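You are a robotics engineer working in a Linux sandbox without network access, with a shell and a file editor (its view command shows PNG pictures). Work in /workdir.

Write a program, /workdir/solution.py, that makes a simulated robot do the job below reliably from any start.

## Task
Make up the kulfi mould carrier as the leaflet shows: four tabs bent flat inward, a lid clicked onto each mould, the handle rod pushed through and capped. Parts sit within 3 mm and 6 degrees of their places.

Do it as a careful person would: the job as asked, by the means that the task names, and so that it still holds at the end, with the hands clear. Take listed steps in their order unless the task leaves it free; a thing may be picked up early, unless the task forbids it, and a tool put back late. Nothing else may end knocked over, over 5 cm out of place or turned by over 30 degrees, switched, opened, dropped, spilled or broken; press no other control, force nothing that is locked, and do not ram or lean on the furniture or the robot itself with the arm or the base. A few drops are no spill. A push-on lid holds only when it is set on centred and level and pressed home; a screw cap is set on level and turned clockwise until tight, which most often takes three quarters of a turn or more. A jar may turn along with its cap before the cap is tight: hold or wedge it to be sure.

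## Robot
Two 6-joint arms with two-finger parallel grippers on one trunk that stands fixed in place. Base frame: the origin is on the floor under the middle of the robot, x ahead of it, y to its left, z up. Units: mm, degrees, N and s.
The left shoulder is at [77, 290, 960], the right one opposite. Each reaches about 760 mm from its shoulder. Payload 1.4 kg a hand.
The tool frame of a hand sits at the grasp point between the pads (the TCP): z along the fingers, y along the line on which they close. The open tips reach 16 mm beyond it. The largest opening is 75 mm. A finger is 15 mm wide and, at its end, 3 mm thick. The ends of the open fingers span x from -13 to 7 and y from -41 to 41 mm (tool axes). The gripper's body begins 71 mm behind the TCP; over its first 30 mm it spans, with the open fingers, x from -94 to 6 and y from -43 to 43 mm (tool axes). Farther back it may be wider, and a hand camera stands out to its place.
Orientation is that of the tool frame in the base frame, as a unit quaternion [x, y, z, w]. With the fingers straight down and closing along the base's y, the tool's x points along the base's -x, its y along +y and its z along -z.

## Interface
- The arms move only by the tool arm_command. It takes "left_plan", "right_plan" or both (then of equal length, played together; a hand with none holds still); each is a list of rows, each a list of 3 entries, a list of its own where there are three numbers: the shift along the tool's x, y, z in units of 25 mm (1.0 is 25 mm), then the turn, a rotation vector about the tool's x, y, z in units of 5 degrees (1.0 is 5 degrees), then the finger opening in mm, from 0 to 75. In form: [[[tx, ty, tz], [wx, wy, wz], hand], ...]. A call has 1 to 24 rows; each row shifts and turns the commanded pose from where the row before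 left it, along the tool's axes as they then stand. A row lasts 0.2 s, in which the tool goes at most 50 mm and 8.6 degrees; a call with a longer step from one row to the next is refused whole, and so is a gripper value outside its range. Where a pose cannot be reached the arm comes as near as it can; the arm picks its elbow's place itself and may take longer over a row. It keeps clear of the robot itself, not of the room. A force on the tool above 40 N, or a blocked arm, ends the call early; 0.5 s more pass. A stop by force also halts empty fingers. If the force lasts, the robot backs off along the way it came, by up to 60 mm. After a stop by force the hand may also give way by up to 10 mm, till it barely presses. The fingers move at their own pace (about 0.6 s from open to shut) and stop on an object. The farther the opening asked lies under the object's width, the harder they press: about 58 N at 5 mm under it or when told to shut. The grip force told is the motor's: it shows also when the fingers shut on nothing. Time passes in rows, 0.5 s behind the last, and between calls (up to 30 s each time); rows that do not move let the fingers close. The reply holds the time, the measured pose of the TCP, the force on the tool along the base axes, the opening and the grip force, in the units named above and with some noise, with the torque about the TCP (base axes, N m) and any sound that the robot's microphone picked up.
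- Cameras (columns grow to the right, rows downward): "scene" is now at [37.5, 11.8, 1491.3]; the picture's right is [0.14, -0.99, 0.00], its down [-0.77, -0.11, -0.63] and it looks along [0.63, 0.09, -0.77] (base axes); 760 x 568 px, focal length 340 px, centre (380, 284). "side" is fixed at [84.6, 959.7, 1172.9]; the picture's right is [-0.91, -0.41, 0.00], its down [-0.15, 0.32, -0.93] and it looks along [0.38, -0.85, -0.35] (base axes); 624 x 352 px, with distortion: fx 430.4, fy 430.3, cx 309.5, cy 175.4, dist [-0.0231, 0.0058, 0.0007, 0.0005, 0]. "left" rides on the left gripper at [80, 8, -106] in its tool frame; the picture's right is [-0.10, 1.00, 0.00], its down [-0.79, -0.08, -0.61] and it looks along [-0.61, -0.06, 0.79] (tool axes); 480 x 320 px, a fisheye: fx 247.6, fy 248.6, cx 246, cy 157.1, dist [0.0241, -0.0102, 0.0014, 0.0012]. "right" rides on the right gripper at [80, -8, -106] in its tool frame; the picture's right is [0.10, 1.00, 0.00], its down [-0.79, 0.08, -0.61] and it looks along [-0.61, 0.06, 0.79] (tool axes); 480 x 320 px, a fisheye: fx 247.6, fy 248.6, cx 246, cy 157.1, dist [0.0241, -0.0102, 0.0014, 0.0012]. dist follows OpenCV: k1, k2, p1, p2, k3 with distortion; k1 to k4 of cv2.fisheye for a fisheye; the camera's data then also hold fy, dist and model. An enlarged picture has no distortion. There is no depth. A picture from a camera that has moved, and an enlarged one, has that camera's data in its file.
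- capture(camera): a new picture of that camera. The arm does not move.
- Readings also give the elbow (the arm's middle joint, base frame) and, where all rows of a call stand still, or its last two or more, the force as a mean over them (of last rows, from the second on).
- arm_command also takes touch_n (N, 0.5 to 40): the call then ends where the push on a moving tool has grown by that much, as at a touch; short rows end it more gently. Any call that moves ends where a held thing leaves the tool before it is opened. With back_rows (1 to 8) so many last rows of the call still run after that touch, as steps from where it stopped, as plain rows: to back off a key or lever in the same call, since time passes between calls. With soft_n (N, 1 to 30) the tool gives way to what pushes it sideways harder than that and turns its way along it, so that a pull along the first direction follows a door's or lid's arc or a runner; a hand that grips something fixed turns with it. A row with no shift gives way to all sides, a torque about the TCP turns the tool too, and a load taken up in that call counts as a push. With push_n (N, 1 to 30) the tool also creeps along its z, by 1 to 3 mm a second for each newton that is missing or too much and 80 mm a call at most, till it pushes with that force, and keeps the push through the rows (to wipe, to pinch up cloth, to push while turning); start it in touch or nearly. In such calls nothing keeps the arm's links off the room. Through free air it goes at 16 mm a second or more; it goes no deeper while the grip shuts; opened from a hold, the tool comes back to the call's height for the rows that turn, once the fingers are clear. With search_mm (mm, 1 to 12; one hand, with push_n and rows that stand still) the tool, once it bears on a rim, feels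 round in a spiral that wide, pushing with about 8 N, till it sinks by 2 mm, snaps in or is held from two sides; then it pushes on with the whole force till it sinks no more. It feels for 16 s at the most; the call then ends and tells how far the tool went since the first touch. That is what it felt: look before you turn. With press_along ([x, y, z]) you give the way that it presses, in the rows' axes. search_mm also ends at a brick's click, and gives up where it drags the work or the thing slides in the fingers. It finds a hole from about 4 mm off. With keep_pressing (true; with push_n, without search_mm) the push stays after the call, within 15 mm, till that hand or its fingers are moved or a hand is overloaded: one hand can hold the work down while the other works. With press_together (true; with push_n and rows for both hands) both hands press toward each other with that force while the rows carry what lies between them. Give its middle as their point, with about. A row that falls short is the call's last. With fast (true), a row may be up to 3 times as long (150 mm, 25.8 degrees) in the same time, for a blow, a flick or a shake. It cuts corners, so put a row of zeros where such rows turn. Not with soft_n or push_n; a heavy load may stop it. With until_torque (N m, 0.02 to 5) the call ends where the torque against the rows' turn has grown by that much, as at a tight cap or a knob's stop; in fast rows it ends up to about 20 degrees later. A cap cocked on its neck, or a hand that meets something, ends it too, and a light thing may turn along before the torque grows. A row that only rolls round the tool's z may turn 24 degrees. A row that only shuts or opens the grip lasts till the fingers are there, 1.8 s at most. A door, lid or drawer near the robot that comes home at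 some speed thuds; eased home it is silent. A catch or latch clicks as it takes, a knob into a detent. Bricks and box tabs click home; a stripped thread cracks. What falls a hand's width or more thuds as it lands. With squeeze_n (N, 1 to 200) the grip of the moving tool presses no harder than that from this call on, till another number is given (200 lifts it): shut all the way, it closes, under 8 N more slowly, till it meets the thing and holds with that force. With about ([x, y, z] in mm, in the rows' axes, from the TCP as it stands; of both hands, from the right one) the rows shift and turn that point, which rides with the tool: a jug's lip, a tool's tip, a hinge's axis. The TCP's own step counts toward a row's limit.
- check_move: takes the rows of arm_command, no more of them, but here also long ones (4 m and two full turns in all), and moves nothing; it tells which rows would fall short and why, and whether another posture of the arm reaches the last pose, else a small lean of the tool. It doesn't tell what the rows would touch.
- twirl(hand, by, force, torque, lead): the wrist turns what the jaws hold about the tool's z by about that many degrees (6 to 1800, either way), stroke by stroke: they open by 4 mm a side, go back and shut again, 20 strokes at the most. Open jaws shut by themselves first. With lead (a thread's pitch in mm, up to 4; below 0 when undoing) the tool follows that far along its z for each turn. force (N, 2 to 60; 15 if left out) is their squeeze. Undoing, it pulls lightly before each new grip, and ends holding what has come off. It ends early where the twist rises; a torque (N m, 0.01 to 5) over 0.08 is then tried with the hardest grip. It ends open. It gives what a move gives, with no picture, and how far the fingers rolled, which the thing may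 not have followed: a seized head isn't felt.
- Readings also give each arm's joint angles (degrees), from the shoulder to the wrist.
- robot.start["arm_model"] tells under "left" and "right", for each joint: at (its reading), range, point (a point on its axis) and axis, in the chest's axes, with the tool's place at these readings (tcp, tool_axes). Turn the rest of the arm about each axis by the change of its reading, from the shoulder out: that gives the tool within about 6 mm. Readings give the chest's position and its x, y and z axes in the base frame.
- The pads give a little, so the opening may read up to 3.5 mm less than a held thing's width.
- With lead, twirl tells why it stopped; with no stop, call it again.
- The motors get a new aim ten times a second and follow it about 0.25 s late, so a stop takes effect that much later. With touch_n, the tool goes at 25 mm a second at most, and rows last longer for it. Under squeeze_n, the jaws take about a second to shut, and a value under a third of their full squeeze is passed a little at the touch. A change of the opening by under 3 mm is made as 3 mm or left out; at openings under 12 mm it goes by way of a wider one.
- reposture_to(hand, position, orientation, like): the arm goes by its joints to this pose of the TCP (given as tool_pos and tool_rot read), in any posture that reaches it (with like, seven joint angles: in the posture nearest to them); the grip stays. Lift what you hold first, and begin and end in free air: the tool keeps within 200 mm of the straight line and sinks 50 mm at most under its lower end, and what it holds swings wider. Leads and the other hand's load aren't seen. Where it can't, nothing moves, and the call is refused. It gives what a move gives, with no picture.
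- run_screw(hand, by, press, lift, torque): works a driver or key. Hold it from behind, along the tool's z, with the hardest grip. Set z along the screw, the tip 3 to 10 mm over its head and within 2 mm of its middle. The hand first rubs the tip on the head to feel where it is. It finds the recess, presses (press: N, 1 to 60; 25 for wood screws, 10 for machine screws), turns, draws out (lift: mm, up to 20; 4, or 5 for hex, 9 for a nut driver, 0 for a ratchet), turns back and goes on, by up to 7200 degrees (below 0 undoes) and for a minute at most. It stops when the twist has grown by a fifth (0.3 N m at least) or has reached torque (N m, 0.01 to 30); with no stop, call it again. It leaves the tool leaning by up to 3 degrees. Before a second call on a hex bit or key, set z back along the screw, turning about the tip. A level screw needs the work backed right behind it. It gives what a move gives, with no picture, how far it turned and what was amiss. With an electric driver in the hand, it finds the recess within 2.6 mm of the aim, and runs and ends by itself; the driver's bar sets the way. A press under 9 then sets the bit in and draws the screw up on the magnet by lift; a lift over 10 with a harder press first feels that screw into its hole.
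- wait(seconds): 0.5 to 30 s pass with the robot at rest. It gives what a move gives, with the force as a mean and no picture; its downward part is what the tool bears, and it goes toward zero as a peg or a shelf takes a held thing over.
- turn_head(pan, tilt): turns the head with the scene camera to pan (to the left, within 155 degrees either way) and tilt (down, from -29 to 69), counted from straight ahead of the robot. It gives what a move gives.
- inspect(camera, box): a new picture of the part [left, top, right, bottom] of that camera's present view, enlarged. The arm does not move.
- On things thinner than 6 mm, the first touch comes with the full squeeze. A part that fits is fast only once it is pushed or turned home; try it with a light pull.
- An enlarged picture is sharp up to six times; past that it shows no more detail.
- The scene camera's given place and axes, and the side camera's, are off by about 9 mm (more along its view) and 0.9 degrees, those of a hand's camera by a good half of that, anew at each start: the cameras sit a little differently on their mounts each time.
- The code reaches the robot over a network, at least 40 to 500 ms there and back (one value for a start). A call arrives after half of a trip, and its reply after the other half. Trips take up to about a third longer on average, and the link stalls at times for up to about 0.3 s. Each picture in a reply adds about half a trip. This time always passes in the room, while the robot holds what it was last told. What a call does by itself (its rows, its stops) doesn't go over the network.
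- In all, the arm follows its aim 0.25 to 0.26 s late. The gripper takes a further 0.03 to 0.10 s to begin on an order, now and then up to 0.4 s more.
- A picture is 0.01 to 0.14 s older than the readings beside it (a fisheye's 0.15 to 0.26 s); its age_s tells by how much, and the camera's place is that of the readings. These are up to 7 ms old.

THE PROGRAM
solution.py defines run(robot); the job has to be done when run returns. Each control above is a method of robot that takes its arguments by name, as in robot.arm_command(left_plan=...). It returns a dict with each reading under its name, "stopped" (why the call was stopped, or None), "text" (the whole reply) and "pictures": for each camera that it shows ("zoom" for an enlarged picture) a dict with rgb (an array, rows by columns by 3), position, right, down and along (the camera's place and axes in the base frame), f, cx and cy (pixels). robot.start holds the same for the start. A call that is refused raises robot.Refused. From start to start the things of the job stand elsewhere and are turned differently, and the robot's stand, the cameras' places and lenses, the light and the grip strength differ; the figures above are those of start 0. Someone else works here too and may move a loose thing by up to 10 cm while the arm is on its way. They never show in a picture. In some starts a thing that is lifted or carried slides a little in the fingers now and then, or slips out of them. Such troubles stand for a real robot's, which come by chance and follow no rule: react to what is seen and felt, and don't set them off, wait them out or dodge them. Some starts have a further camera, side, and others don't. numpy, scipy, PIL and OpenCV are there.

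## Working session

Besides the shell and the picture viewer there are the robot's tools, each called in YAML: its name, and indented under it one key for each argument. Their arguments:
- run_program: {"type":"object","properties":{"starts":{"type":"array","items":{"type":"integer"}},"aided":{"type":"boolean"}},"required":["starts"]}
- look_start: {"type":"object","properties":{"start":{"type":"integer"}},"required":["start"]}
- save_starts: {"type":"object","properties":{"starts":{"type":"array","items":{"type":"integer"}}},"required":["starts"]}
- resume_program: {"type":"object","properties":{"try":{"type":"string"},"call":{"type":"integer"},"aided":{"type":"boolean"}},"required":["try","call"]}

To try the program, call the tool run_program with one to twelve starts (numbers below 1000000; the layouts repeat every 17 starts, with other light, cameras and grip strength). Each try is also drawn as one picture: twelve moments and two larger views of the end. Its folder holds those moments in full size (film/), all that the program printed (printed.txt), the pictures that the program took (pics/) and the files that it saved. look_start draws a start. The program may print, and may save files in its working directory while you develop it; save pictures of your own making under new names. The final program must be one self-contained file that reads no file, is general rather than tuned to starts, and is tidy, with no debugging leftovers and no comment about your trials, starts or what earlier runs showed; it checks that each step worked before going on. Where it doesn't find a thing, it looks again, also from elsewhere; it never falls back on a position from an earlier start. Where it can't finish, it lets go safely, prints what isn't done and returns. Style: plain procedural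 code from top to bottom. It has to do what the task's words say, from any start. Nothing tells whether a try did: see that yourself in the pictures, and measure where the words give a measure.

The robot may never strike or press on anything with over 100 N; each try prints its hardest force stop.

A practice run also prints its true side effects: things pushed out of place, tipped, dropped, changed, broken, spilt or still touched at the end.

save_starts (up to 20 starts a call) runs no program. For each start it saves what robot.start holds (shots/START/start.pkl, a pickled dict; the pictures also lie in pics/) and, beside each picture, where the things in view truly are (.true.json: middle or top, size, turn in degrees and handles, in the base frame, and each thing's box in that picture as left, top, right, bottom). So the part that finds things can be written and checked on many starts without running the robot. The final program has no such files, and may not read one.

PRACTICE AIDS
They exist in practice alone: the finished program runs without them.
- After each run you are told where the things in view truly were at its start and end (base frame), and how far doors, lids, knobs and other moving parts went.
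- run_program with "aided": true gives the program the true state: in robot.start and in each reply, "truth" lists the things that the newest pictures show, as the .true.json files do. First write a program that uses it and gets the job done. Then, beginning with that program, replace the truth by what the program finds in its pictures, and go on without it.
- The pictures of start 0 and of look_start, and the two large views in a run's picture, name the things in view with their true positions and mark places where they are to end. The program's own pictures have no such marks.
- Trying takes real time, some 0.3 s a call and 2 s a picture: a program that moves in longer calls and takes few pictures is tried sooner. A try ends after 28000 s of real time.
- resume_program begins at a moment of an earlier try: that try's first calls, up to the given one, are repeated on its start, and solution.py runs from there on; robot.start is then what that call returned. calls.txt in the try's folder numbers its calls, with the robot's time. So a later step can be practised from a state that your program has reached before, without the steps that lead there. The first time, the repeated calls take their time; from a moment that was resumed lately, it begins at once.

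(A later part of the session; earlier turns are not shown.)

```bash
cd /workdir/dev; cat plan.py
```

```text
# ---------------------------------------------------------------- keeping clear of things

def skin(pieces, spacing):
    """Points over the faces of convex pieces, each with the room it stands for."""
    points = []
    for piece in pieces:
        hull = ConvexHull(piece["corners"])
        dense = [hull.points[hull.vertices]]
        for a, b, c in hull.points[hull.simplices]:
            n = int(2 * max(np.linalg.norm(b - a), np.linalg.norm(c - a), np.linalg.norm(c - b)) / spacing) + 1
            dense.append([a + (b - a) * i / n + (c - a) * j / n for i in range(n + 1) for j in range(n + 1 - i)])
        dense = np.vstack(dense)
        points.append(dense[np.unique(np.round(dense / spacing), axis=0, return_index=True)[1]])
    points = np.vstack(points)
    return np.c_[points, np.full(len(points), max(0.0, 0.4 * spacing - 1.6))]


FINGER_SKIN = np.vstack([skin(finger_solids(0)[2:3], 4), skin(finger_solids(0)[3:], 10)])
BODY_SKIN = skin(HAND_BODY, 16)
SKINS = {kind: skin(SOLIDS[kind], 14 if kind in ("plate", "pan") else 7) for kind in ("lid", "cap", "mould", "rod", "plate", "pan")}


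def hand_skin(width):
    finger = FINGER_SKIN + [0, width / 2, 0, 0]
    return np.vstack([finger, finger * [1, -1, 1, 1], BODY_SKIN])


def placed(T, points):
    return np.c_[apply(T, points[:, :3]), points[:, 3]]


def link_balls(side, q):
    F = link_frames(side, q)
    joints = np.array([F[2][:3, 3], apply(F[2], (-60, 0, 60)), F[3][:3, 3], F[4][:3, 3]])
    links = [[*(a + t * (b - a)), r] for a, b, r in zip(joints, joints[1:], (45, 45, 39)) for t in (0.25, 0.5, 0.75, 1)]
    return np.array(links + [[*apply(F[3], p), 35] for p in ((-35, 0, 74), (-62, 0, 74), (-55, 0, 35))])


def solids_of(things, without=()):
    """The convex pieces of things, as (faces, centre, radius)."""
    return [(p["faces"] @ inv(t["pose"]), apply(t["pose"], p["centre"]), p["radius"])
            for t in things if all(t is not x for x in without) for p in t.get("solids") or SOLIDS[t["kind"]]]


def other_arm(w, arm):
    return w["arms"]["left" if arm["side"] == "right" else "right"]


def obstacles(w, arm, without=()):
    """All that an arm has to keep clear of, the other arm as it now stands included."""
    other = other_arm(w, arm)
    links = [box(*np.add.outer(b[:3], (-b[3], b[3]))) for b in link_balls(other["side"], other["q"])[1::2]]
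    parts = [{"pose": hand_pose(other), "solids": finger_solids(other["width"]) + HAND_BODY}, {"pose": np.eye(4), "solids": links}]
    return solids_of(w["things"] + parts + ([carried_thing(other)] if other["load"] else []), without)


def room_for(field, points, most=30.0):
    """The least distance from points (x, y, z, radius) to the solids, up to most."""
    low, high = (points[:, :3] - points[:, 3:]).min(0), (points[:, :3] + points[:, 3:]).max(0)
    for faces, centre, radius in field:
        if np.linalg.norm(centre - np.clip(centre, low, high)) - radius < most:
            near = points[np.linalg.norm(points[:, :3] - centre, axis=1) - points[:, 3] - radius < most]
            if len(near):
                most = min(most, ((near[:, :3] @ faces[:, :3].T + faces[:, 3]).max(1) - near[:, 3]).min())
    return most


def reach_of(arm, pose):
    return np.linalg.norm(pose[:2, 3] - [60, 300 * SIDES[arm["side"]]])


def joints_to(arm, T, margin=1.0):
    """The motors' angles that put the hand at T, or None where it is out of reach."""
    q = joints_for(arm["side"], inv(arm["fix"] @ base_of(arm, arm["errors"])) @ T)
    if q is None:
        return None
    q = q - arm["errors"][6:12]
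    return q if (q > LOW + margin).all() and (q < HIGH - margin).all() and q[2] > 23 + margin else None


def hand_room(arm, field, T, points, most=30.0):
    q = joints_to(arm, T)
    if q is None:
        return -99.0
    P = np.vstack([placed(T, points), link_balls(arm["side"], q)])
    over_table = P[:, 2] - P[:, 3] - TABLE + np.r_[np.where(points[:, 2] < -25, 0, 8), np.zeros(15)]
    return min(room_for(field, P, most), over_table.min())


def moving_skin(arm):
    points = hand_skin(arm["width"])
    return np.vstack([points, placed(arm["hold"], SKINS[arm["load"]["kind"]])]) if arm["load"] else points


# ---------------------------------------------------------------- moving

STIFFNESS = np.array([80.0, 80, 80, 10, 10, 10])


class Trouble(Exception):
    pass


def note_reading(w, reply):
    for side, arm in w["arms"].items():
        arm["read"], arm["width"] = read_pose(reply, side), reply[side + "_width"]
        arm["force"] = np.array(reply[side + "_force"], float)
        note_joints(arm, joints_for(side, arm["read"]))
    w["heard"] += str(reply.get("heard", ""))


def send(w, moves):
    """Takes the commands through moves, pairs of an arm and its poses, a row each. Returns why they stopped, if they did."""
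    for k in range(0, len(moves[0][1]), 24):
        plans = {}
        for arm, poses in moves:
            steps = [inv(a) @ b for a, b in zip([arm["aim"]] + poses[k:], poses[k:k + 24])]
            plans[arm["side"] + "_plan"] = [[list(D[:3, 3] / 25), list(turn_vector(D[:3, :3]) / 5), float(arm["grip"])] for D in steps]
        reply = w["robot"].arm_command(**plans)
        for arm, poses in moves:
            part = poses[k:k + 24]
            if len(part) > 2 and not reply["stopped"]:
                note_joints(arm, joints_for(arm["side"], moved(part[-3], difference(arm["read"], arm["aim"]))))
            arm["aim"] = part[-1]
        note_reading(w, reply)
        if reply["stopped"]:
            for arm, _ in moves:
                arm["aim"] = arm["read"]
            return reply["stopped"]
    return None


def still_held(arm):
    load = arm["load"]
    return load is not None and abs(arm["width"] - HANDLING[load["kind"]][0] + 1) < 4.5 and load.get("in sight", True)


def play(w, arm, poses):
    stopped = send(w, [(arm, poses)])
    if arm["load"] and not still_held(arm):
        raise Trouble("the %s has slipped out of the fingers" % arm["load"]["kind"])
    if stopped:
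        raise Trouble("the %s arm was stopped: %s" % (arm["side"], stopped))


def motors_for(arm, T):
    q = joints_to(arm, T, -1.5)
    if q is None:
        raise Trouble("a pose is out of the %s arm's reach" % arm["side"])
    return q + arm["errors"][18:] * np.clip(arm["lag"] + (q - arm["q"] + arm["errors"][18:] * arm["lag"]) / 0.1, -1, 1)


def eased(count):
    t = np.arange(1, count + 1) / count
    return 0.4 * t + 0.6 * t * t * (3 - 2 * t)


def glide(w, arm, T, step=10.0):
    """Moves the hand through free air in a straight line to T."""
    end = moved(arm["aim"], difference(link_frames(arm["side"], motors_for(arm, T))[-1], arm["read"]))
    far, wide = gap(arm["aim"], end)
    count = int(max(far / step, wide / (0.25 * step))) + 1
    play(w, arm, [blend(arm["aim"], end, t) for t in eased(count)] + [end])


def note_hang(arm):
    q = joints_for(arm["side"], arm["aim"])
    arm["hang"] = np.zeros(6) if q is None else q - arm["q"]


def working_point(arm):
    """The point in the hand's frame that has to be in the right place: the fingertips, or the front end of the load."""
    return apply(arm["hold"], (0, 0, SHAFT if arm["load"]["kind"] == "rod" else 0)) if arm["load"] else np.array([0, 0, 10.0])


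def way_to(arm, T):
    return apply(T, working_point(arm)) - apply(hand_pose(arm), working_point(arm))


def arrive(w, arm, T, across=0.7, along=1.5, step=10.0, back=UP):
    """Glides to T and takes up what the soft joints leave. Backs off if something is in the way."""
    before, sag, leeway = arm["aim"], difference(arm["aim"], arm["read"])[:3], 8.0
    for attempt in range(9):
        way, ease = way_to(arm, T), 1 + max(0, attempt - 2) / 5
        askew = gap(T, hand_pose(arm))[1] > ease * max(0.6, across / 2)
        if np.linalg.norm(np.cross(way, back)) < ease * across and abs(way @ back) < ease * along and not askew:
            break
        glide(w, arm, T if not attempt else blend(hand_pose(arm), T, 0.8) if askew else shifted(hand_pose(arm), 0.75 * way), step)
        push = difference(arm["aim"], arm["read"])[:3] - sag
        if np.linalg.norm(push) > 15 and push @ (arm["aim"] - before)[:3, 3] > 0:
            leeway = 3.0
            break
    if np.linalg.norm(way_to(arm, T)) > leeway + along:
        bear(w, arm, [before], 10.0)
        raise Trouble("something is in the way of the %s hand" % arm["side"])
    note_hang(arm)


def short_of(arm, T, back=UP):
    return -way_to(arm, T) @ back


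def enter(w, arm, T, stops, back=UP):
    """Takes the hand toward T in short steps, to each of stops mm short of it. Returns whether it got through."""
    arrive(w, arm, shifted(T, stops[0] * back), 0.7, 2.5, 6.0, back)
    slack = (arm["aim"] - arm["read"])[:3, 3] @ back
    for stop in stops[1:]:
        glide(w, arm, shifted(T, stop * back), 3.0)
        if short_of(arm, T, back) > stop + 4 and slack - (arm["aim"] - arm["read"])[:3, 3] @ back > 9:
            return False
    return short_of(arm, T, back) < stops[-2]


def wound_up(arm, T, force=(0, 0, 0), point=None):
    """The command that holds the hand at T while it pushes with force at point."""
    q = joints_to(arm, T, -1.5)
    if q is None:
        raise Trouble("a pose is out of the %s arm's reach" % arm["side"])
    here = link_frames(arm["side"], q)[-1]
    spot = apply(inv(T), T[:3, 3] if point is None else point)
    slopes = np.array([apply(link_frames(arm["side"], q + 0.01 * e)[-1], spot) - apply(here, spot) for e in np.eye(6)]) / np.radians(0.01)
    return link_frames(arm["side"], q + arm["hang"] + np.degrees(slopes @ np.asarray(force, float) / 1000 / STIFFNESS))[-1]


def bear(w, arm, aims, step=5.0):
    """Takes the command through aims, wherever the hand itself is held up."""
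    poses = [arm["aim"]]
    for end in aims:
        far, wide = gap(poses[-1], end)
        count = int(max(far / step, wide / (0.4 * step))) + 1
        poses += [blend(poses[-1], end, (k + 1) / count) for k in range(count)]
    play(w, arm, poses[1:] + poses[-1:])


def feel_round(w, arm, T, point, back):
    """Bears lightly on the rim that holds the hand up short of T, and feels round in a spiral for the way in."""
    rest, u = shifted(T, (short_of(arm, T, back) - 2) * back), unit(np.cross(back, T[:3, 1]))
    turns = [(1.5 + k / 5, 0.75 * k) for k in range(19)] + [(0, 0)]
    play(w, arm, [wound_up(arm, shifted(rest, r * (np.cos(a) * u + np.sin(a) * np.cross(back, u))), -1.5 * back, point) for r, a in turns])


def bear_in(w, arm, T, point, back, within):
    """Bears the load lightly toward T, feeling for the way if it is held up. Returns whether it came within so many mm."""
    bear(w, arm, [wound_up(arm, T, -2.5 * back, point)])
    log("bear in", way_to(arm, T))
    if short_of(arm, T, back) > within:
        feel_round(w, arm, T, point, back)
        bear(w, arm, [wound_up(arm, T, -2.5 * back, point)])
        log("felt round", way_to(arm, T))
    return short_of(arm, T, back) <= within


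def pulse(w, pushes):
    """Presses and eases off again, for each of pushes: (arm, T, force, point). Returns whether something snapped in."""
    shares = [0.15, 0.28, 0.41, 0.54, 0.66, 0.77, 0.86, 0.94, 1, 1, 1, 1, 1, 0.87, 0.74, 0.61, 0.48, 0.35, 0.22, 0.12, 0.08, 0.08]
    send(w, [(arm, [wound_up(arm, T, share * force, point) for share in shares]) for arm, T, force, point in pushes])
    return "snap" in w["heard"] or "click" in w["heard"]


def relax(w, arm):
    """Takes the push off, and leaves the hand where it is."""
    bear(w, arm, [wound_up(arm, hand_pose(arm))], 12.0)


def grip(w, arm, width):
    arm["grip"] = width
    send(w, [(arm, [arm["aim"]] * 2)])


def raised(arm, T, top, radius):
    """Joint angles for T lifted to top, and drawn in to within radius of the shoulder or as far as its reach asks."""
    inward = np.r_[np.array([60, 300 * SIDES[arm["side"]]]) - T[:2, 3], 0]
    for pull in np.arange(0, 200, 15) + max(0, np.linalg.norm(inward) - radius):
        q = joints_to(arm, shifted(T, max(0, top - T[2, 3]) * UP + pull * unit(inward)), 3.0)
        if q is not None:
            return q
    return None


def joint_path(arm, corners):
    path = []
    for a, b in zip(corners, corners[1:]):
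        poses = [link_frames(arm["side"], a + t * (b - a))[-1] for t in np.linspace(0, 1, 9)]
        far, wide = np.max([gap(p, q) for p, q in zip(poses, poses[1:])], axis=0) * 8
        path += [a + t * (b - a) for t in eased(int(max(far / 31, wide / 6.2, 1.0)) + 1)]
    return path


def shortest_way(arm, corners, spare):
    """The quickest chain of corners from the first to the second along which spare, of joint angles, stays high enough."""
    poses = [link_frames(arm["side"], q)[-1] for q in corners]
    costs, known = np.array([[3 + max(np.array(gap(a, b)) / (31, 6.2)) for a in poses] for b in poses]), {}

    def leg(a, b):
        if (a, b) not in known:
            known[a, b] = np.inf
            for q in joint_path(arm, [corners[a], (corners[a] + corners[b]) / 2, corners[b]]):
                known[a, b] = min(known[a, b], spare(q)) if known[a, b] > -10 else known[a, b]
        return known[a, b]

    for least in (0, -5, -10):
        cost = costs * [k < 2 or spare(q) > least for k, q in enumerate(corners)]
        while True:
            before, chain = dijkstra(cost, indices=0, return_predecessors=True)[1], [1]
            while chain[0] > 0:
                chain.insert(0, before[chain[0]])
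            if chain[0] < 0:
                break
            blocked = next(((a, b) for a, b in zip(chain, chain[1:]) if leg(a, b) < least), None)
            if blocked is None:
                return [corners[k] for k in chain]
            cost[blocked] = 0
    raise Trouble("there is no free way for the %s arm" % arm["side"])


def travel(w, arm, T, width=None):
    """Takes the hand through free air to T, over or round whatever stands in the way."""
    start = hand_pose(arm)
    arm["fix"], arm["hover"] = np.eye(4), None
    goal, field = joints_to(arm, T, -1.0), obstacles(w, arm)
    if goal is None:
        raise Trouble("a pose is out of the %s arm's reach" % arm["side"])
    if width is not None and width != arm["grip"]:
        grip(w, arm, width)
    points, base = moving_skin(arm), base_of(arm, arm["errors"])

    def room(q):
        P = np.vstack([placed(base @ link_frames(arm["side"], q + arm["errors"][6:12])[-1], points), link_balls(arm["side"], q)])
        return min(room_for(field, P, 20.0), P[:, 2].min() - TABLE)

    first = joints_for(arm["side"], arm["aim"])
    first = arm["q"] if first is None else first
    ends = [(link_frames(arm["side"], q)[-1], room(q)) for q in (first, goal)]

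    def spare(q):
        P = link_frames(arm["side"], q)[-1]
        return room(q) - min([18.0] + [r - 2 + 0.2 * gap(P, E)[0] for E, r in ends])

    lifts = [(900, 800), (935, 800), (970, 800)] + [(z, r) for z in (1010, 1060) for r in (800, 520, 400)]
    corners = [raised(arm, P, top, radius) for P in (start, T) for top, radius in lifts if top > P[2, 3] + 10 or reach_of(arm, P) > radius]
    corners += [np.r_[a[0], *fold, b[4:]] for a in (first, goal) for b in (first, goal) for fold in ((0, 92, 72), (15, 70, 70))]
    path = joint_path(arm, shortest_way(arm, [first, goal] + [q for q in corners if q is not None], spare))
    play(w, arm, [link_frames(arm["side"], q)[-1] for q in path])
    note_hang(arm)
    arm["hover"] = T


def park(w, arm):
    s = SIDES[arm["side"]]
    T = frame(hand_axes(60 * s, 12), (200, 540 * s, 1010))
    if gap(T, hand_pose(arm))[0] > 40:
        travel(w, arm, T)
```

```bash
cd /workdir/dev; cat steps.py
```

```text
# ---------------------------------------------------------------- looking

COUNTS = {"pan": 1, "plate": 1, "mould": 6, "lid": 6, "rod": 1, "cap": 1}


def all_of(w, kind):
    return [t for t in w["things"] if t["kind"] == kind]


def one(w, kind):
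    return next(iter(all_of(w, kind)), None)


def loose(w, *kinds):
    return [t for t in w["things"] if t["kind"] in kinds and "seat" not in t]


def carrier_built(w):
    return bool(all_of(w, "tab"))


def drop(w, thing):
    w["things"] = [t for t in w["things"] if t is not thing]


def pixel_box(view, camera, points, least):
    uv = to_pixels(view, apply(inv(camera), points))
    middle, half = (uv.min(0) + uv.max(0)) / 2, np.maximum((uv.max(0) - uv.min(0)) / 2, least)
    size = np.array(view["rgb"].shape[1::-1]) - 1
    middle = np.clip(middle, np.minimum(half, size / 2), np.maximum(size - half, size / 2))
    return [int(v) for v in np.r_[np.maximum(middle - half, 0), np.minimum(middle + half, size)]]


def head_zoom(w, points):
    return make_view(w["robot"].inspect(camera="scene", box=pixel_box(w["wide"], w["head"], points, 45))["pictures"]["zoom"])


def head_tiles(w):
    return [head_zoom(w, [(x, y, z) for x, z in ((310, TABLE), (740, TABLE + 90)) for y in span])
            for span in ((-470, -20), (-110, 340), (280, 730))]


def hand_zoom(w, arm, box_):
    return make_view(w["robot"].inspect(camera=arm["side"], box=box_)["pictures"]["zoom"])


def hand_view(w, arm):
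    return make_view(w["robot"].capture(camera=arm["side"])["pictures"][arm["side"]])


def look(w, arm, focus=()):
    view = hand_view(w, arm)
    if arm["load"]:
        arm["load"]["in sight"] = fit_load(arm, [view]) > 0.4 or HANDLING[arm["load"]["kind"]][0] > 5
        if not still_held(arm):
            raise Trouble("the %s has slipped out of the fingers" % arm["load"]["kind"])
    place_hand(arm, [view], w["things"], focus)
    return view


def arm_body(arm):
    balls = link_balls(arm["side"], arm["q"])
    cube = np.array([(x, y, z) for x in (-1, 1) for y in (-1, 1) for z in (-1, 1)]) * 36.0
    links = [convex(np.vstack([a[:3] + cube, b[:3] + cube])) for a, b in ((balls[0], balls[3]), (balls[3], balls[7]), (balls[7], balls[11]))]
    return [{"kind": "arm", "pose": np.eye(4), "solids": links, "blur": 4.0},
            dict(hand_body(arm), solids=finger_solids(arm["width"]) + HAND_BODY)]


def in_the_way(w):
    """The arms and what they carry, which hide things from the head."""
    return [part for arm in w["arms"].values() for part in arm_body(arm) + ([carried_thing(arm)] if arm["load"] else [])]


def head_look(w, focus, far=0):
    """Fits the things of focus, (thing, spreads), to an enlarged picture from the head; they may have slid by far."""
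    blockers = w["things"] + in_the_way(w)
    points = np.vstack([apply(t["pose"], SKINS[t["kind"]][:, :3]) for t, _ in focus])
    view = head_zoom(w, np.vstack([points + d for d in (-12 - far / 2, 12 + far / 2)]))
    for thing, _ in focus if far else ():
        slide(view, w["head"], thing, far * np.eye(3)[:2], [b for b in blockers if b is not thing])
    adjust([view], w["head"], STILL, focus, blockers, (6, 4, 3, 2, 1.5, 1, 1))
    return view


def park_both(w):
    for arm in w["arms"].values():
        park(w, arm)


def heading(pose, axis=0):
    return np.degrees(np.arctan2(pose[1, axis], pose[0, axis]))


def around(pose, far):
    return [(c - far, c + far) for c in pose[:2, 3]]


def missing(w, kind):
    return COUNTS[kind] - len(all_of(w, kind)) - sum(arm["load"] is not None and arm["load"]["kind"] == kind for arm in w["arms"].values())


def add_found(w, views, camera, area, blockers):
    """Searches pictures for the small parts that are not accounted for."""
    for kind in ("mould", "lid", "rod", "cap"):
        count, known = missing(w, kind), all_of(w, kind)
        if count > 0 and kind == "rod":
            found = [t for t in [find_rod(views, camera, area, w["things"] + blockers)] if t]
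        else:
            found = find_round(views, camera, kind, area, w["things"] + blockers, 6) if count > 0 else []
        w["things"] += [t for t in found if all(np.linalg.norm((t["pose"] - k["pose"])[:2, 3]) > 25 for k in known)][:count]


def settle_in_block(w):
    """Moulds that the head saw over a hole of the block stand in that hole, on its floor."""
    for mould, block in [(m, b) for m in loose(w, "mould") for b in all_of(w, "block")]:
        mouth = apply(mould["pose"], (0, 0, MOULD_HEIGHT))
        mouth += (w["head"][:3, 3] - mouth) * (TABLE + 6 - mould["pose"][2, 3]) / (w["head"][2, 3] - mouth[2])
        if (abs(apply(inv(block["pose"]), mouth)[:2]) < (85, 55)).all():
            mould["pose"] = upright(*mouth[:2], TABLE + 6)


def first_survey(w):
    park_both(w)
    w["robot"].turn_head(pan=10, tilt=55)
    w["wide"] = make_view(w["robot"].capture(camera="scene")["pictures"]["scene"])
    w["head"] = camera_pose(w["wide"])
    views = head_tiles(w)
    areas = {"pan": ((360, 690), (-150, 450)), "block": ((430, 720), (-380, 150)), "plate": ((380, 690), (180, 740))}
    things = [t for t in (find_large(views, w["head"], kind, area, [], True) for kind, area in areas.items()) if t]
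    w["head"] = level_camera(views, w["head"], things)
    for kind, area in (("leaflet", ((500, 780), (0, 520))), ("beam", ((360, 660), (-680, -200)))):
        things += [t for t in [find_large([w["wide"]], w["head"], kind, area, things)] if t]
    bottles = candidates([w["wide"]], w["head"], "bottle", [upright(0, 0)], ((330, 700), (500, 950)), 6, 1, 30)
    w["things"] = things + [t for t in bottles if t["support"] > 0.3]
    add_found(w, views, w["head"], WORK_AREA, [])
    settle_in_block(w)
    for kind, under, axis in (("plate", "cover", 0), ("rod", "cradle", 2)):
        w["things"] += [{"kind": under, "pose": upright(*t["pose"][:2, 3], TABLE, heading(t["pose"], axis))} for t in all_of(w, kind)]
    w["front"] = min(t["pose"][0, 3] for t in w["things"] if t["kind"] in ("lid", "cap", "mould", "rod"))


def calibrate(w, arm):
    """Shows the hand's camera the parts from a few postures, to learn the arm's errors."""
    s = SIDES[arm["side"]]
    stops = {"left": [(0, 5, 0, (420, 330, 965)), (-25, 10, 50, (430, 150, 955)), (-20, 30, -50, (450, 220, 965))],
             "right": [(0, 5, 0, (400, -200, 965)), (30, 10, -45, (410, -50, 955)), (35, 30, 45, (440, 0, 965))]}[arm["side"]]
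    views, fingers = [], []
    for azimuth, tilt, roll, place in stops:
        travel(w, arm, frame(hand_axes(azimuth, tilt, roll), place), 75)
        views.append((hand_view(w, arm), arm["q"], arm["lag"]))
        fingers += [views[-1][0]] + ([hand_zoom(w, arm, [150, 90, 340, 250])] if len(views) == 1 else [])
    while not fit_mount(arm, fingers) and len(fingers) < 6:
        fingers.append(hand_zoom(w, arm, [150, 90, 340, 250]))
    for view, q, lag in views:
        arm["q"], arm["lag"] = q, lag
        place_hand(arm, [view], w["things"])
    arm["calibrated"] = True


def new_world(robot):
    return {"robot": robot, "things": [], "heard": "", "arms": {side: new_arm(side, robot.start) for side in SIDES}}


# ---------------------------------------------------------------- taking and setting down

# For each kind: its width in the fingers, the opening to come with, the opening to let go with, the height to hover at.
HANDLING = {"lid": (45, 60, 52, 45), "mould": (40, 56, 48, 45), "cap": (20, 36, 30, 45), "rod": (20, 34, 30, 50),
            "plate": (1.5, 22, 16, 55), "pan": (1.5, 22, 16, 55)}


WEIGHTS = {"pan": 2.5, "plate": 1.5}
POOR = -15.0


def tip_grasp(azimuth, tilt, point, depth):
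    """A hand whose finger ends reach depth below point, which lies between their faces."""
    R, a = hand_axes(azimuth, tilt), np.radians(tilt)
    along = min(16 - (depth - 6 * np.sin(a)) / np.cos(a), 12.0)
    return frame(R, np.array(point) - along * R[:, 2])


def grasps(kind, fine=False):
    """Hand poses in a part's frame, each with a cost, and the turns about its z axis that leave the part the same."""
    spins = range(0, 360, 4 if fine else 12)
    if kind == "lid":
        return [(tip_grasp(0, t, (0, 0, 8), 6.5), t / 12) for t in (range(24, 53, 2) if fine else (10, 20, 30, 38, 45, 50))], spins
    if kind == "cap":
        return [(tip_grasp(0, t, (0, 0, 11), 7), t / 12) for t in (range(24, 53, 2) if fine else (0, 10, 20, 30, 40, 48))], spins
    if kind == "mould":
        tilts = range(34, 71, 3) if fine else (10, 20, 30, 40, 48, 55, 61)
        return [(frame(hand_axes(0, t), (0, 0, 80)) @ frame(None, (0, 0, -4 - t / 15)), t / 12) for t in tilts], spins
    if kind == "rod":
        axes = [(turn([0, 90 + t, 0]) @ turn([0, 0, 180]), t) for t in (0, 12, 24)]
        return [(frame(R, (7, 0, -7 * np.tan(np.radians(t))) - R @ (6, 0, 16)), t / 12) for R, t in axes], range(0, 360, 8)
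    point = (EAR, 0, 72) if kind == "plate" else (100, 0, 42)
    return [(frame(hand_axes(a, t), point), abs(t - 15) / 12) for a in (-90, 90) for t in (0, 15, 25, 35, 45)], (0, 180)


def spun(T, angle):
    return T @ frame(turn([0, 0, angle]))


def strain_of(arm, poses):
    """What the arm's posture at poses costs, in mm of room."""
    q = [joints_to(arm, T, 2.0) for T in poses]
    if any(x is None for x in q):
        return np.inf
    return max(0, 45 - min(x[2] for x in q)) / 8 + abs(q[0][4] - 90) / 25 + abs(q[0][5]) / 40


def merit(arm, field, poses, points, beat=POOR):
    """How well hand poses suit the arm: their room in mm, up to 9, less the strain. POOR if they don't beat beat."""
    strain, room = strain_of(arm, poses), 9.0
    for T in poses:
        if min(room, 4 * room - 9) - strain <= beat:
            break
        room = hand_room(arm, field, T, points, room)
    score = min(room, 4 * room - 9) - strain
    return score if score > beat and room > 0 else POOR


def above(T, heights, back=UP):
    return [shifted(T, h * back) for h in heights]


def best_spin(arm, field, poses, G, spins, width, heights, beat=POOR, back=UP):
    """The best of poses, turned about their z axes, to reach with the grasp G: (merit, pose)."""
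    turned = [spun(P, a) for P in poses for a in spins]
    strains = [strain_of(arm, above(P @ G, heights[::len(heights) - 1], back)) for P in turned]
    best, points = (POOR, None), hand_skin(width)
    for k in np.argsort(strains):
        if 9 - strains[k] <= max(best[0], beat):
            break
        score = merit(arm, field, above(turned[k] @ G, heights, back), points, max(best[0], beat))
        if score > best[0]:
            best = (score, turned[k])
    return best


def plan_carry(w, arm, thing, goals, under=(), back=UP):
    """The best way for an arm to take a thing and bring it to one of goals, coming from the side of back."""
    _, come, leave, hover = HANDLING[thing["kind"]]
    options, spins = grasps(thing["kind"], thing.get("awkward", False))
    arm["fix"] = np.eye(4)
    here, there = solids_of(w["things"], [thing]), solids_of(w["things"], [thing, *under])
    heights = {"mould": (0, 20, 45, 70), "rod": (12, 90, 180, 275)}.get(thing["kind"], (0, 15, hover))
    best = {"merit": POOR}
    for G, cost in options if reach_of(arm, thing["pose"]) < 760 else ():
        if 9 - cost > best["merit"]:
            take, pose = best_spin(arm, here, [thing["pose"]], G, spins, come, (0, 15, hover), best["merit"] + cost)
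            put, goal = best_spin(arm, there, goals, G, spins, leave + 2, heights, best["merit"] + cost, back) if goals and take > POOR else (take, None)
            score = min(take, put) + 0.1 * (take + put - 18) - cost
            if score > best["merit"]:
                best = {"merit": score, "arm": arm, "thing": thing, "pose": pose, "grasp": G, "goal": goal}
    return best


def best_plan(plans):
    return max(plans, key=lambda p: p["merit"], default={"merit": POOR})


def hover_over(w, arm, thing, T, width):
    """Brings a hand to T, and finds the thing under it with its camera."""
    park(w, other_arm(w, arm))
    travel(w, arm, T, width)
    look(w, arm, [(thing, SPREADS.get(thing["kind"], STANDING))])
    if thing["match"] < 0.5 and thing["seen"] > 8:
        raise Trouble("the %s is not where it was" % thing["kind"])


def take(w, plan):
    """Looks at a thing from above it, grips it and lifts it a little."""
    arm, thing, G = plan["arm"], plan["thing"], plan["grasp"]
    size, come, _, hover = HANDLING[thing["kind"]]
    thing["pose"] = plan["pose"]
    hover_over(w, arm, thing, shifted(thing["pose"] @ G, hover * UP), come)
    T = thing["pose"] @ G
    arrive(w, arm, shifted(T, 22 * UP), 1.5, 4.0)
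    arrive(w, arm, T, 1.0, 1.0, 6.0)
    grip(w, arm, 0)
    if abs(arm["width"] - size + 1) > 3.5:
        grip(w, arm, come)
        raise Trouble("the fingers missed the %s" % thing["kind"])
    hold = inv(hand_pose(arm)) @ thing["pose"]
    hold = swung(hold, (0, 0, 8), np.degrees(np.cross(hold[:3, :3] @ G[:3, 1], (0, 1, 0))))
    hold[1, 3] = inv(G)[1, 3]
    drop(w, thing)
    arm["load"], arm["hold"], thing["home"], thing["in sight"] = thing, hold, thing["pose"], True
    glide(w, arm, shifted(hand_pose(arm), (hover - 5) * UP))


def hand_for(arm, pose):
    return pose @ inv(arm["hold"])


def let_go(w, arm, pose, back=UP):
    """Opens the fingers on a thing that has come to rest at pose, and draws back clear of it."""
    thing = arm["load"]
    thing["pose"], thing["doubt"], thing["awkward"], arm["load"] = pose, 6, False, None
    w["things"].append(thing)
    relax(w, arm)
    grip(w, arm, HANDLING[thing["kind"]][2])
    arm["hover"] = None
    glide(w, arm, shifted(hand_pose(arm), HANDLING[thing["kind"]][3] * back))


def set_down(w, arm, goal):
    """Stands the carried thing on the table."""
    travel(w, arm, shifted(hand_for(arm, goal), 40 * UP))
    look(w, arm)
    T = hand_for(arm, goal)
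    arrive(w, arm, shifted(T, 7 * UP), 2.0, 2.5)
    bear(w, arm, [wound_up(arm, shifted(T, -3 * UP), -WEIGHTS.get(arm["load"]["kind"], 0) * UP)], 4)
    log("set down", difference(hand_pose(arm), T))
    let_go(w, arm, shifted(goal, (hand_pose(arm) - T)[:3, 3] * [1, 1, 0]))
```

```bash
cd /workdir/dev; sed -n 1,380p job.py
```

```text
# ---------------------------------------------------------------- making room to work

def distance_to(things, kind, pose, most):
    return room_for(solids_of(things), placed(pose, SKINS[kind]), most)


def finished_carrier(spot):
    parts = [("pan", (0, 0, 0)), ("plate", (0, 0, DECK))] + [(kind, (x, y, z)) for x, y in HOLES for kind, z in (("mould", 2), ("lid", 79))]
    return [{"kind": kind, "pose": spot @ frame(None, p)} for kind, p in parts]


def free_places(w, thing):
    """Places on the table where a thing can wait, the handiest first."""
    others = [t for t in w["things"] if t is not thing]
    clear, carrier = solids_of(others), solids_of(finished_carrier(w["spot"]))
    places = []
    for x in np.arange(max(w["front"], 335), 560, 20):
        for y in range(-400, 500, 20):
            P = upright(x, y)
            body = placed(P, SKINS[thing["kind"]][::3])
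            behind = x > w["spot"][0, 3] and abs(y - w["spot"][1, 3]) < 230
            room = min(room_for(clear, body, 45), room_for(carrier, body, 70) - 25)
            if room > 20 and not behind:
                cost = (45 - room) / 10 + max(0, min(reach_of(arm, P) for arm in w["arms"].values()) - 400) / 25
                places.append((cost + gap(P, thing["pose"])[0] / 300, P))
    return [P for _, P in sorted(places, key=lambda p: p[0])]


def plan_aside(w, thing, suits=None):
    """A plan to set a thing at a free place, one that suits if that is given."""
    arms = [arm for arm in w["arms"].values() if plan_carry(w, arm, thing, [])["merit"] > POOR]
    if not arms and not thing.get("awkward"):
        thing["awkward"] = True
        return plan_aside(w, thing, suits)
    places = [P for P in (free_places(w, thing) if arms else []) if any(reach_of(arm, P) < 600 for arm in arms)]
    plans = []
    for P in places:
        if len(plans) < 4 and (suits is None or suits(P)):
            plan = best_plan(plan_carry(w, arm, thing, [P]) for arm in arms)
            plans += [dict(plan, merit=plan["merit"] - len(plans))] if plan["merit"] > POOR else []
    return best_plan(plans)


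def plan_drag(w, arm, thing):
    """A way to set the shut fingertips on a lid or cap and draw it toward the arm."""
    field, best, (radius, height) = solids_of(w["things"], [thing]), {"merit": POOR}, PROFILES[thing["kind"]][-1]
    inward = unit(np.r_[np.array([60, 300 * SIDES[arm["side"]]]) - thing["pose"][:2, 3], 0])
    for bearing in (0, -25, 25, -50, 50):
        way = 70 * turn([0, 0, bearing]) @ inward
        if min(room_for(field, placed(shifted(thing["pose"], t * way), SKINS[thing["kind"]])) for t in (0.25, 0.5, 0.75, 1)) > 6:
            for swing, tilt, roll in [(a, t, r) for t in (30, 40, 48, 55, 62) for a in range(-40, 41, 10) for r in (0, -45, 45, -90, 90)]:
                R = hand_axes(np.degrees(np.arctan2(-inward[1], -inward[0])) + swing, tilt, roll)
                T = fingertips_at(R, apply(thing["pose"], (0, 0, height)) + 0.4 * radius * inward)
                poses = above(T, (0, 45)) + [shifted(T, way / 2)] + above(shifted(T, way), (0, 45))
                score = merit(arm, field, poses, hand_skin(0), best["merit"] + 0.3)
                best = {"merit": score, "arm": arm, "thing": thing, "pose": T, "way": way} if score > best["merit"] else best
    return best


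def drag_nearer(w, plan):
    arm, thing, G = plan["arm"], plan["thing"], (plan["pose"] - plan["thing"]["pose"])[:3, 3]
    log("DRAG", arm["side"], "%.1f" % plan["merit"], thing["pose"][:3, 3], plan["way"], plan["pose"][:3, 2], plan["pose"][:3, 0])
    hover_over(w, arm, thing, shifted(plan["pose"], 45 * UP), 0)
    T = frame(plan["pose"][:3, :3], thing["pose"][:3, 3] + G)
    arrive(w, arm, shifted(T, 9 * UP), 1.5, 2.0)
    force = 1.5 * unit(plan["way"]) - 4 * UP
    bear(w, arm, [wound_up(arm, T, -4 * UP)] + [wound_up(arm, shifted(T, t * plan["way"]), force) for t in (0.3, 0.6, 1)])
    log("dragged", way_to(arm, T))
    thing["pose"], thing["doubt"] = shifted(thing["pose"], -way_to(arm, T) * [1, 1, 0]), 6
    arm["hover"] = None
    bear(w, arm, [wound_up(arm, hand_pose(arm)), wound_up(arm, shifted(hand_pose(arm), 45 * UP))], 10.0)


def clear_away(w, things, suits=None):
    """Sets one of things at a free place that suits, or else draws one to where it can be taken. Returns whether it did."""
    plan = best_plan(plan_aside(w, t, suits) for t in things)
    if plan["merit"] > POOR:
        take(w, plan)
        set_down(w, plan["arm"], plan["goal"])
        return True
    stuck = [t for t in things if t["kind"] != "mould" and all(plan_carry(w, arm, t, [])["merit"] <= POOR for arm in w["arms"].values())]
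    plan = best_plan(plan_drag(w, arm, t) for t in stuck for arm in w["arms"].values())
    if plan["merit"] > POOR:
        drag_nearer(w, plan)
    return plan["merit"] > POOR


def choose_spot(w):
    """Where to build: within both arms' reach, with the pan along y and few things in the way."""
    fixed = [t for t in w["things"] if t["kind"] in ("block", "cradle", "rod", "cover", "plate")]
    best = (np.inf, None)
    for x in range(400, 451, 10):
        for y in range(60, 201, 10):
            spot = upright(x, y, TABLE, 90)
            room = min(distance_to(fixed, "pan", spot, 40), distance_to(fixed, "plate", shifted(spot, DECK * UP), 40))
            cost = len(crowding(w, spot)) + max(0, 25 - room) / 2 + max(0, x - y - 315) / 4
            cost += max(0, np.hypot(x - 27, y + 358) - 620) / 20 + max(0, w["front"] + 40 - x) / 12
            best = min(best, (cost, spot), key=lambda b: b[0])
    return best[1]


def crowding(w, spot):
    found = []
    for t in loose(w, "lid", "cap", "mould"):
        outside = np.abs(apply(inv(spot), t["pose"][:3, 3]))[:2] - [111, 62]
        if np.linalg.norm(np.maximum(outside, 0)) < {"lid": 38, "cap": 30, "mould": 55}[t["kind"]]:
            found.append(t)
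    return found


def shut_in(w, spot):
    """The things that the finished carrier would make hard to take."""
    fixed = [t for t in w["things"] if t["kind"] in ("block", "cradle", "rod", "cover", "leaflet", "beam", "bottle")]
    found = []
    for t in loose(w, "lid", "cap", "mould"):
        if gap(t["pose"], spot)[0] < 300:
            free, hemmed = [best_plan(plan_carry(dict(w, things=fixed + more), arm, t, []) for arm in w["arms"].values())["merit"]
                            for more in ([], finished_carrier(spot))]
            found += [t] if hemmed < min(free - 4, 0) else []
    return found


def place_pan(w):
    if carrier_built(w):
        return
    w["spot"] = w["spot"] if "spot" in w else choose_spot(w)
    while True:
        crowd = crowding(w, w["spot"]) or shut_in(w, w["spot"])
        if not crowd:
            break
        if not clear_away(w, crowd):
            raise Trouble("no way to move what stands where the pan has to go")
    pan = one(w, "pan")
    if all(np.any(np.array(gap(spun(pan["pose"], a), w["spot"])) > [12, 4]) for a in (0, 180)):
        plan = plan_carry(w, w["arms"]["left"], pan, [w["spot"]])
        if plan["merit"] <= POOR:
            raise Trouble("no way to move the pan")
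        take(w, plan)
        set_down(w, plan["arm"], plan["goal"])


# ---------------------------------------------------------------- the plate

ON_TABLE = [3, 3, 0.2, 0.05, 0.05, 1.5]


def attach(w, thing, seat):
    """Makes a thing part of the carrier, at seat in the plate's frame."""
    thing["seat"] = seat
    drop(w, thing)
    w["things"].append(thing)
    follow_plate(w)


def follow_plate(w):
    for thing in w["things"]:
        if "seat" in thing:
            thing["pose"] = one(w, "plate")["pose"] @ thing["seat"]


def look_at_carrier(w, arm):
    plate = one(w, "plate")
    view = look(w, arm, [(plate, ON_TABLE)])
    follow_plate(w)
    if plate["match"] < 0.5 and plate["seen"] > 20:
        raise Trouble("the carrier is not where it was")
    return view


def find_carrier(w):
    """Finds the carrier from the head, near its place or else farther off. Returns the picture."""
    plate = one(w, "plate")
    last = plate["pose"]
    view = head_look(w, [(plate, ON_TABLE)], 14)
    if plate["match"] < 0.6:
        wide = head_zoom(w, np.vstack([apply(last, SKINS["plate"][:, :3]) + d for d in ((110, 110, 0), (-110, -110, 0))]))
        poses = [upright(0, 0, last[2, 3], heading(last) + a) for a in range(-32, 33, 4)]
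        tried = []
        for guess in candidates([wide], w["head"], "plate", poses, around(last, 120), 3, 6, 10):
            plate["pose"] = guess["pose"]
            follow_plate(w)
            adjust([wide], w["head"], STILL, [(plate, ON_TABLE)], w["things"] + in_the_way(w), (6, 4, 3, 2, 1.5))
            tried.append((plate["match"] * min(plate["seen"], 100), plate["pose"]))
        plate["pose"] = max(tried, key=lambda t: t[0])[1]
        follow_plate(w)
        view = head_look(w, [(plate, ON_TABLE)])
    plate["pose"] = plate["pose"] if plate["match"] > 0.5 else last
    follow_plate(w)
    if plate["match"] <= 0.5:
        raise Trouble("the carrier is not to be seen")
    return view


def join_plate(w):
    pan, plate = one(w, "pan"), one(w, "plate")
    p = plate["pose"][:3, 3]
    p = p + (p - w["head"][:3, 3]) * (TABLE + DECK - p[2]) / (p[2] - w["head"][2, 3])
    plate["pose"] = upright(*p, heading(plate["pose"]))
    pan["outline"], pan["solids"] = pan_outline(), SOLIDS["pan"][:4]
    attach(w, pan, frame(None, (0, 0, -DECK)))
    for x, y in TABS:
        attach(w, {"kind": "tab", "bend": 0, "fast": False, "rounds": 0}, upright(x, y, -1, 0 if x < 0 else 180))


def feel_for_slots(w, arm, T, along):
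    """Lowers the plate onto the tabs and rubs it to and fro till they come through its slots."""
    top = shifted(T, 17 * UP)
    bear(w, arm, [wound_up(arm, top)], 3)
    for side in (0, 4, -4, 8, -8):
        if short_of(arm, T) > 15:
            bear(w, arm, [wound_up(arm, shifted(top, side * along), -3 * UP)], 2)
            log("sweep", side, difference(hand_pose(arm), T))
    return short_of(arm, T) <= 15


def fit_plate(w):
    arm, pan, plate = w["arms"]["left"], one(w, "pan"), one(w, "plate")
    if carrier_built(w):
        return
    plan = plan_carry(w, arm, plate, [shifted(pan["pose"], DECK * UP)], [pan])
    if plan["merit"] <= POOR:
        raise Trouble("no way to take the plate")
    if gap(plan["goal"], pan["pose"])[1] > 90:
        pan["pose"] = spun(pan["pose"], 180)
    take(w, plan)
    head_look(w, [(pan, STANDING)])
    if pan["match"] < 0.6:
        raise Trouble("the pan is not where it was")
    travel(w, arm, shifted(hand_for(arm, pan["pose"]), (DECK + 42) * UP))
    look(w, arm)
    for _ in range(4):
        arrive(w, arm, shifted(hand_for(arm, pan["pose"]), (DECK + 30) * UP), 2.0, 3.0)
        head_look(w, [(plate, [4, 4, 0.7, 2, 2, 3]), (pan, [0.5, 0.5, 0.05, 0.01, 0.01, 0.3])])
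        if min(plate["match"], pan["match"]) < 0.55:
            raise Trouble("the plate is not over the pan")
        arm["hold"] = inv(hand_pose(arm)) @ plate["pose"]
        T = shifted(hand_for(arm, pan["pose"]), DECK * UP)
        arrive(w, arm, shifted(T, 26 * UP), 0.5, 2.0)
        if feel_for_slots(w, arm, T, pan["pose"][:3, 0]):
            break
        bear(w, arm, [wound_up(arm, shifted(T, 33 * UP))], 6)
    else:
        raise Trouble("the plate does not go over the tabs")
    bear(w, arm, [wound_up(arm, T), wound_up(arm, T, -4 * UP)], 4)
    log("home", difference(hand_pose(arm), T))
    let_go(w, arm, shifted(pan["pose"], DECK * UP))
    head_look(w, [(plate, [3, 3, 5, 2, 2, 2]), (pan, ON_TABLE)])
    miss = difference(plate["pose"], shifted(pan["pose"], DECK * UP))
    if plate["match"] < 0.6 or np.linalg.norm(miss[:3]) > 5 or np.linalg.norm(miss[3:]) > 2:
        raise Trouble("the plate does not lie flat on the pan")
    join_plate(w)


# ---------------------------------------------------------------- the tabs

def set_bend(w, tab, angle):
    tab["seat"], tab["bend"] = tab["seat"] @ frame(turn([0, angle - tab["bend"], 0])), angle
    follow_plate(w)


def bent(tab, angle):
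    """The tab's frame if it were bent by angle; at 0, x points inward along the plate."""
    return tab["pose"] @ frame(turn([0, angle - tab["bend"], 0]))


def fingertips_at(R, point):
    """A hand whose lowest finger corner is at the height of point, with the finger ends around it."""
    return frame(R, np.array(point) - R @ [6 * min(1.0, 2 * abs(R[2, 0])), 0, 16])


def tab_approach(tab, G, lean):
    """The open hand around an upright tab, leaning inward by lean."""
    return shifted(bent(tab, lean) @ G, -14.6 * np.tan(np.radians(lean - tab["bend"])) * bent(tab, 0)[:3, 0])


def plan_twist(w, arm, tab):
    field, outward = solids_of(w["things"], [tab]), np.sign(tab["seat"][1, 3] * tab["seat"][1, 1])
    best = {"merit": POOR}
    for lean, twist, cost in ((0, 50, 0), (12, 50, 0.5), (25, 50, 1.5), (0, 38, 3)):
        for azimuth, tilt in [(a, t) for a in (-90, 90) for t in (0, 5, 10, 15, 35, 40, 45, 50)]:
            G = fingertips_at(hand_axes(azimuth, tilt), (0, 2 * outward, 9))
            points, beat = hand_skin(16), best["merit"] + cost
            points = points[points[:, 2] < -10]
            poses = above(tab_approach(tab, G, lean + tab["bend"]), (0, 20, 45))
            score = merit(arm, field, poses, points, beat)
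            if score > POOR:
                poses = [bent(tab, a) @ G for a in (25, twist)] + [bent(tab, twist) @ shifted(G, 26 * UP)]
                score = min(score, merit(arm, field, poses, points * [1, 0.85, 1, 1], beat) + 2)
            if score - cost > best["merit"] and score > POOR + 2:
                best = {"merit": score - cost, "arm": arm, "grasp": G, "lean": lean + tab["bend"], "twist": twist}
    return best


def twist_tab(w, tab):
    """Grips a tab by its faces and turns it over, as far as the plate leaves room for the fingers."""
    plan = best_plan(plan_twist(w, arm, tab) for arm in w["arms"].values())
    if plan["merit"] <= POOR:
        raise Trouble("no way to grip a tab")
    arm, G = plan["arm"], plan["grasp"]
    log("twist", arm["side"], "%.1f" % plan["merit"], plan["lean"], plan["twist"], G[:3, 2])
    park(w, other_arm(w, arm))
    travel(w, arm, shifted(tab_approach(tab, G, plan["lean"]), 45 * UP), 16)
    look_at_carrier(w, arm)
    T = tab_approach(tab, G, plan["lean"])
    arrive(w, arm, shifted(T, 20 * UP), 1.5, 4.0)
    arrive(w, arm, T, 1.0, 1.0, 6.0)
    grip(w, arm, 0)
    bear(w, arm, [wound_up(arm, bent(tab, a) @ G, -1.5 * UP) for a in np.linspace(plan["lean"], plan["twist"], 10)], 13)
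    log("twisted", difference(hand_pose(arm), bent(tab, plan["twist"]) @ G), arm["force"])
    set_bend(w, tab, plan["twist"])
    relax(w, arm)
    grip(w, arm, 8)
    bear(w, arm, [wound_up(arm, tab["pose"] @ shifted(G, 26 * UP))])


def plan_poke(w, arm, point, without):
    """The best way to bring the shut fingertips down on point."""
    field, best = solids_of(w["things"], without), {"merit": POOR}
    for tilt in (0, 10, 20, 30, 40):
        G = fingertips_at(hand_axes(0, tilt), (0, 0, 0))
        score, pose = best_spin(arm, field, [frame(None, point)], G, range(0, 360, 15), 0, (8, 20, 45), best["merit"] + tilt / 10)
        if score - tilt / 10 > best["merit"]:
            best = {"merit": score - tilt / 10, "arm": arm, "pose": pose @ G}
    return best


def poke(w, point, without, clear, force):
    """Presses down on a point of the carrier with the shut fingertips, from clear mm above. Returns whether it snapped."""
    plan, plate = best_plan(plan_poke(w, arm, point, without) for arm in w["arms"].values()), one(w, "plate")
    if plan["merit"] <= POOR:
        raise Trouble("no way to press on a %s" % without[0]["kind"])
    arm, G = plan["arm"], inv(plate["pose"]) @ plan["pose"]
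    log("poke", arm["side"], "%.1f" % plan["merit"], plan["pose"][:3, 2], plan["pose"][:3, 0])
    park(w, other_arm(w, arm))
    travel(w, arm, shifted(plan["pose"], 45 * UP), 0)
    look_at_carrier(w, arm)
    T = plate["pose"] @ G
    arrive(w, arm, shifted(T, clear * UP), 1.0, 2.0)
    w["heard"] = ""
    bear(w, arm, [wound_up(arm, T)], 4)
    snapped = pulse(w, [(arm, T, -force * UP, apply(T, (3, 0, 16)))])
    log("pressed", difference(hand_pose(arm), T), arm["force"], snapped)
    bear(w, arm, [wound_up(arm, shifted(T, 45 * UP))], 12)
    return snapped


def flatten_tab(w, tab):
    under_tip = np.clip(22 * np.sin(np.radians(tab["bend"])) - 3.5, 9, 15)
    poke(w, apply(bent(tab, 0), (under_tip, 0, 3)), [tab], 18, 19)
    set_bend(w, tab, 90)


def seen_bend(view, camera, tab):
    """The bend of a tab that a picture bears out best, or 0 if it shows none."""
    nudges = np.array([(x, y, z) for x in (-1, 0, 1) for y in (-1, 0, 1) for z in (-1, 0, 1)], float)
    poses = {a: shifted(bent(tab, a) @ frame(None, (0, 0, -1.5)), 4.5 * np.sin(np.radians(a)) * UP) for a in range(30, 91, 10)}
    support = {a: scan(view, camera, {"kind": "tab", "pose": P}, nudges, 0.8).max() for a, P in poses.items()}
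    log("tab seen", np.array(list(support.values())))
    return max(support, key=support.get) if max(support.values()) > 0.13 else 0


def bend_tabs(w):
    while True:
        tabs = [t for t in all_of(w, "tab") if not t["fast"] and t["rounds"] < 4]
        if not tabs:
            return
        for tab in tabs:
            if tab["bend"] < 35:
                twist_tab(w, tab)
            if tab["bend"] < 90:
                flatten_tab(w, tab)
        park_both(w)
        view = find_carrier(w)
        for tab in tabs:
            angle = seen_bend(view, w["head"], tab)
            tab["fast"], tab["rounds"] = angle >= 80, tab["rounds"] + 1
            set_bend(w, tab, 90 if tab["fast"] else angle)
```

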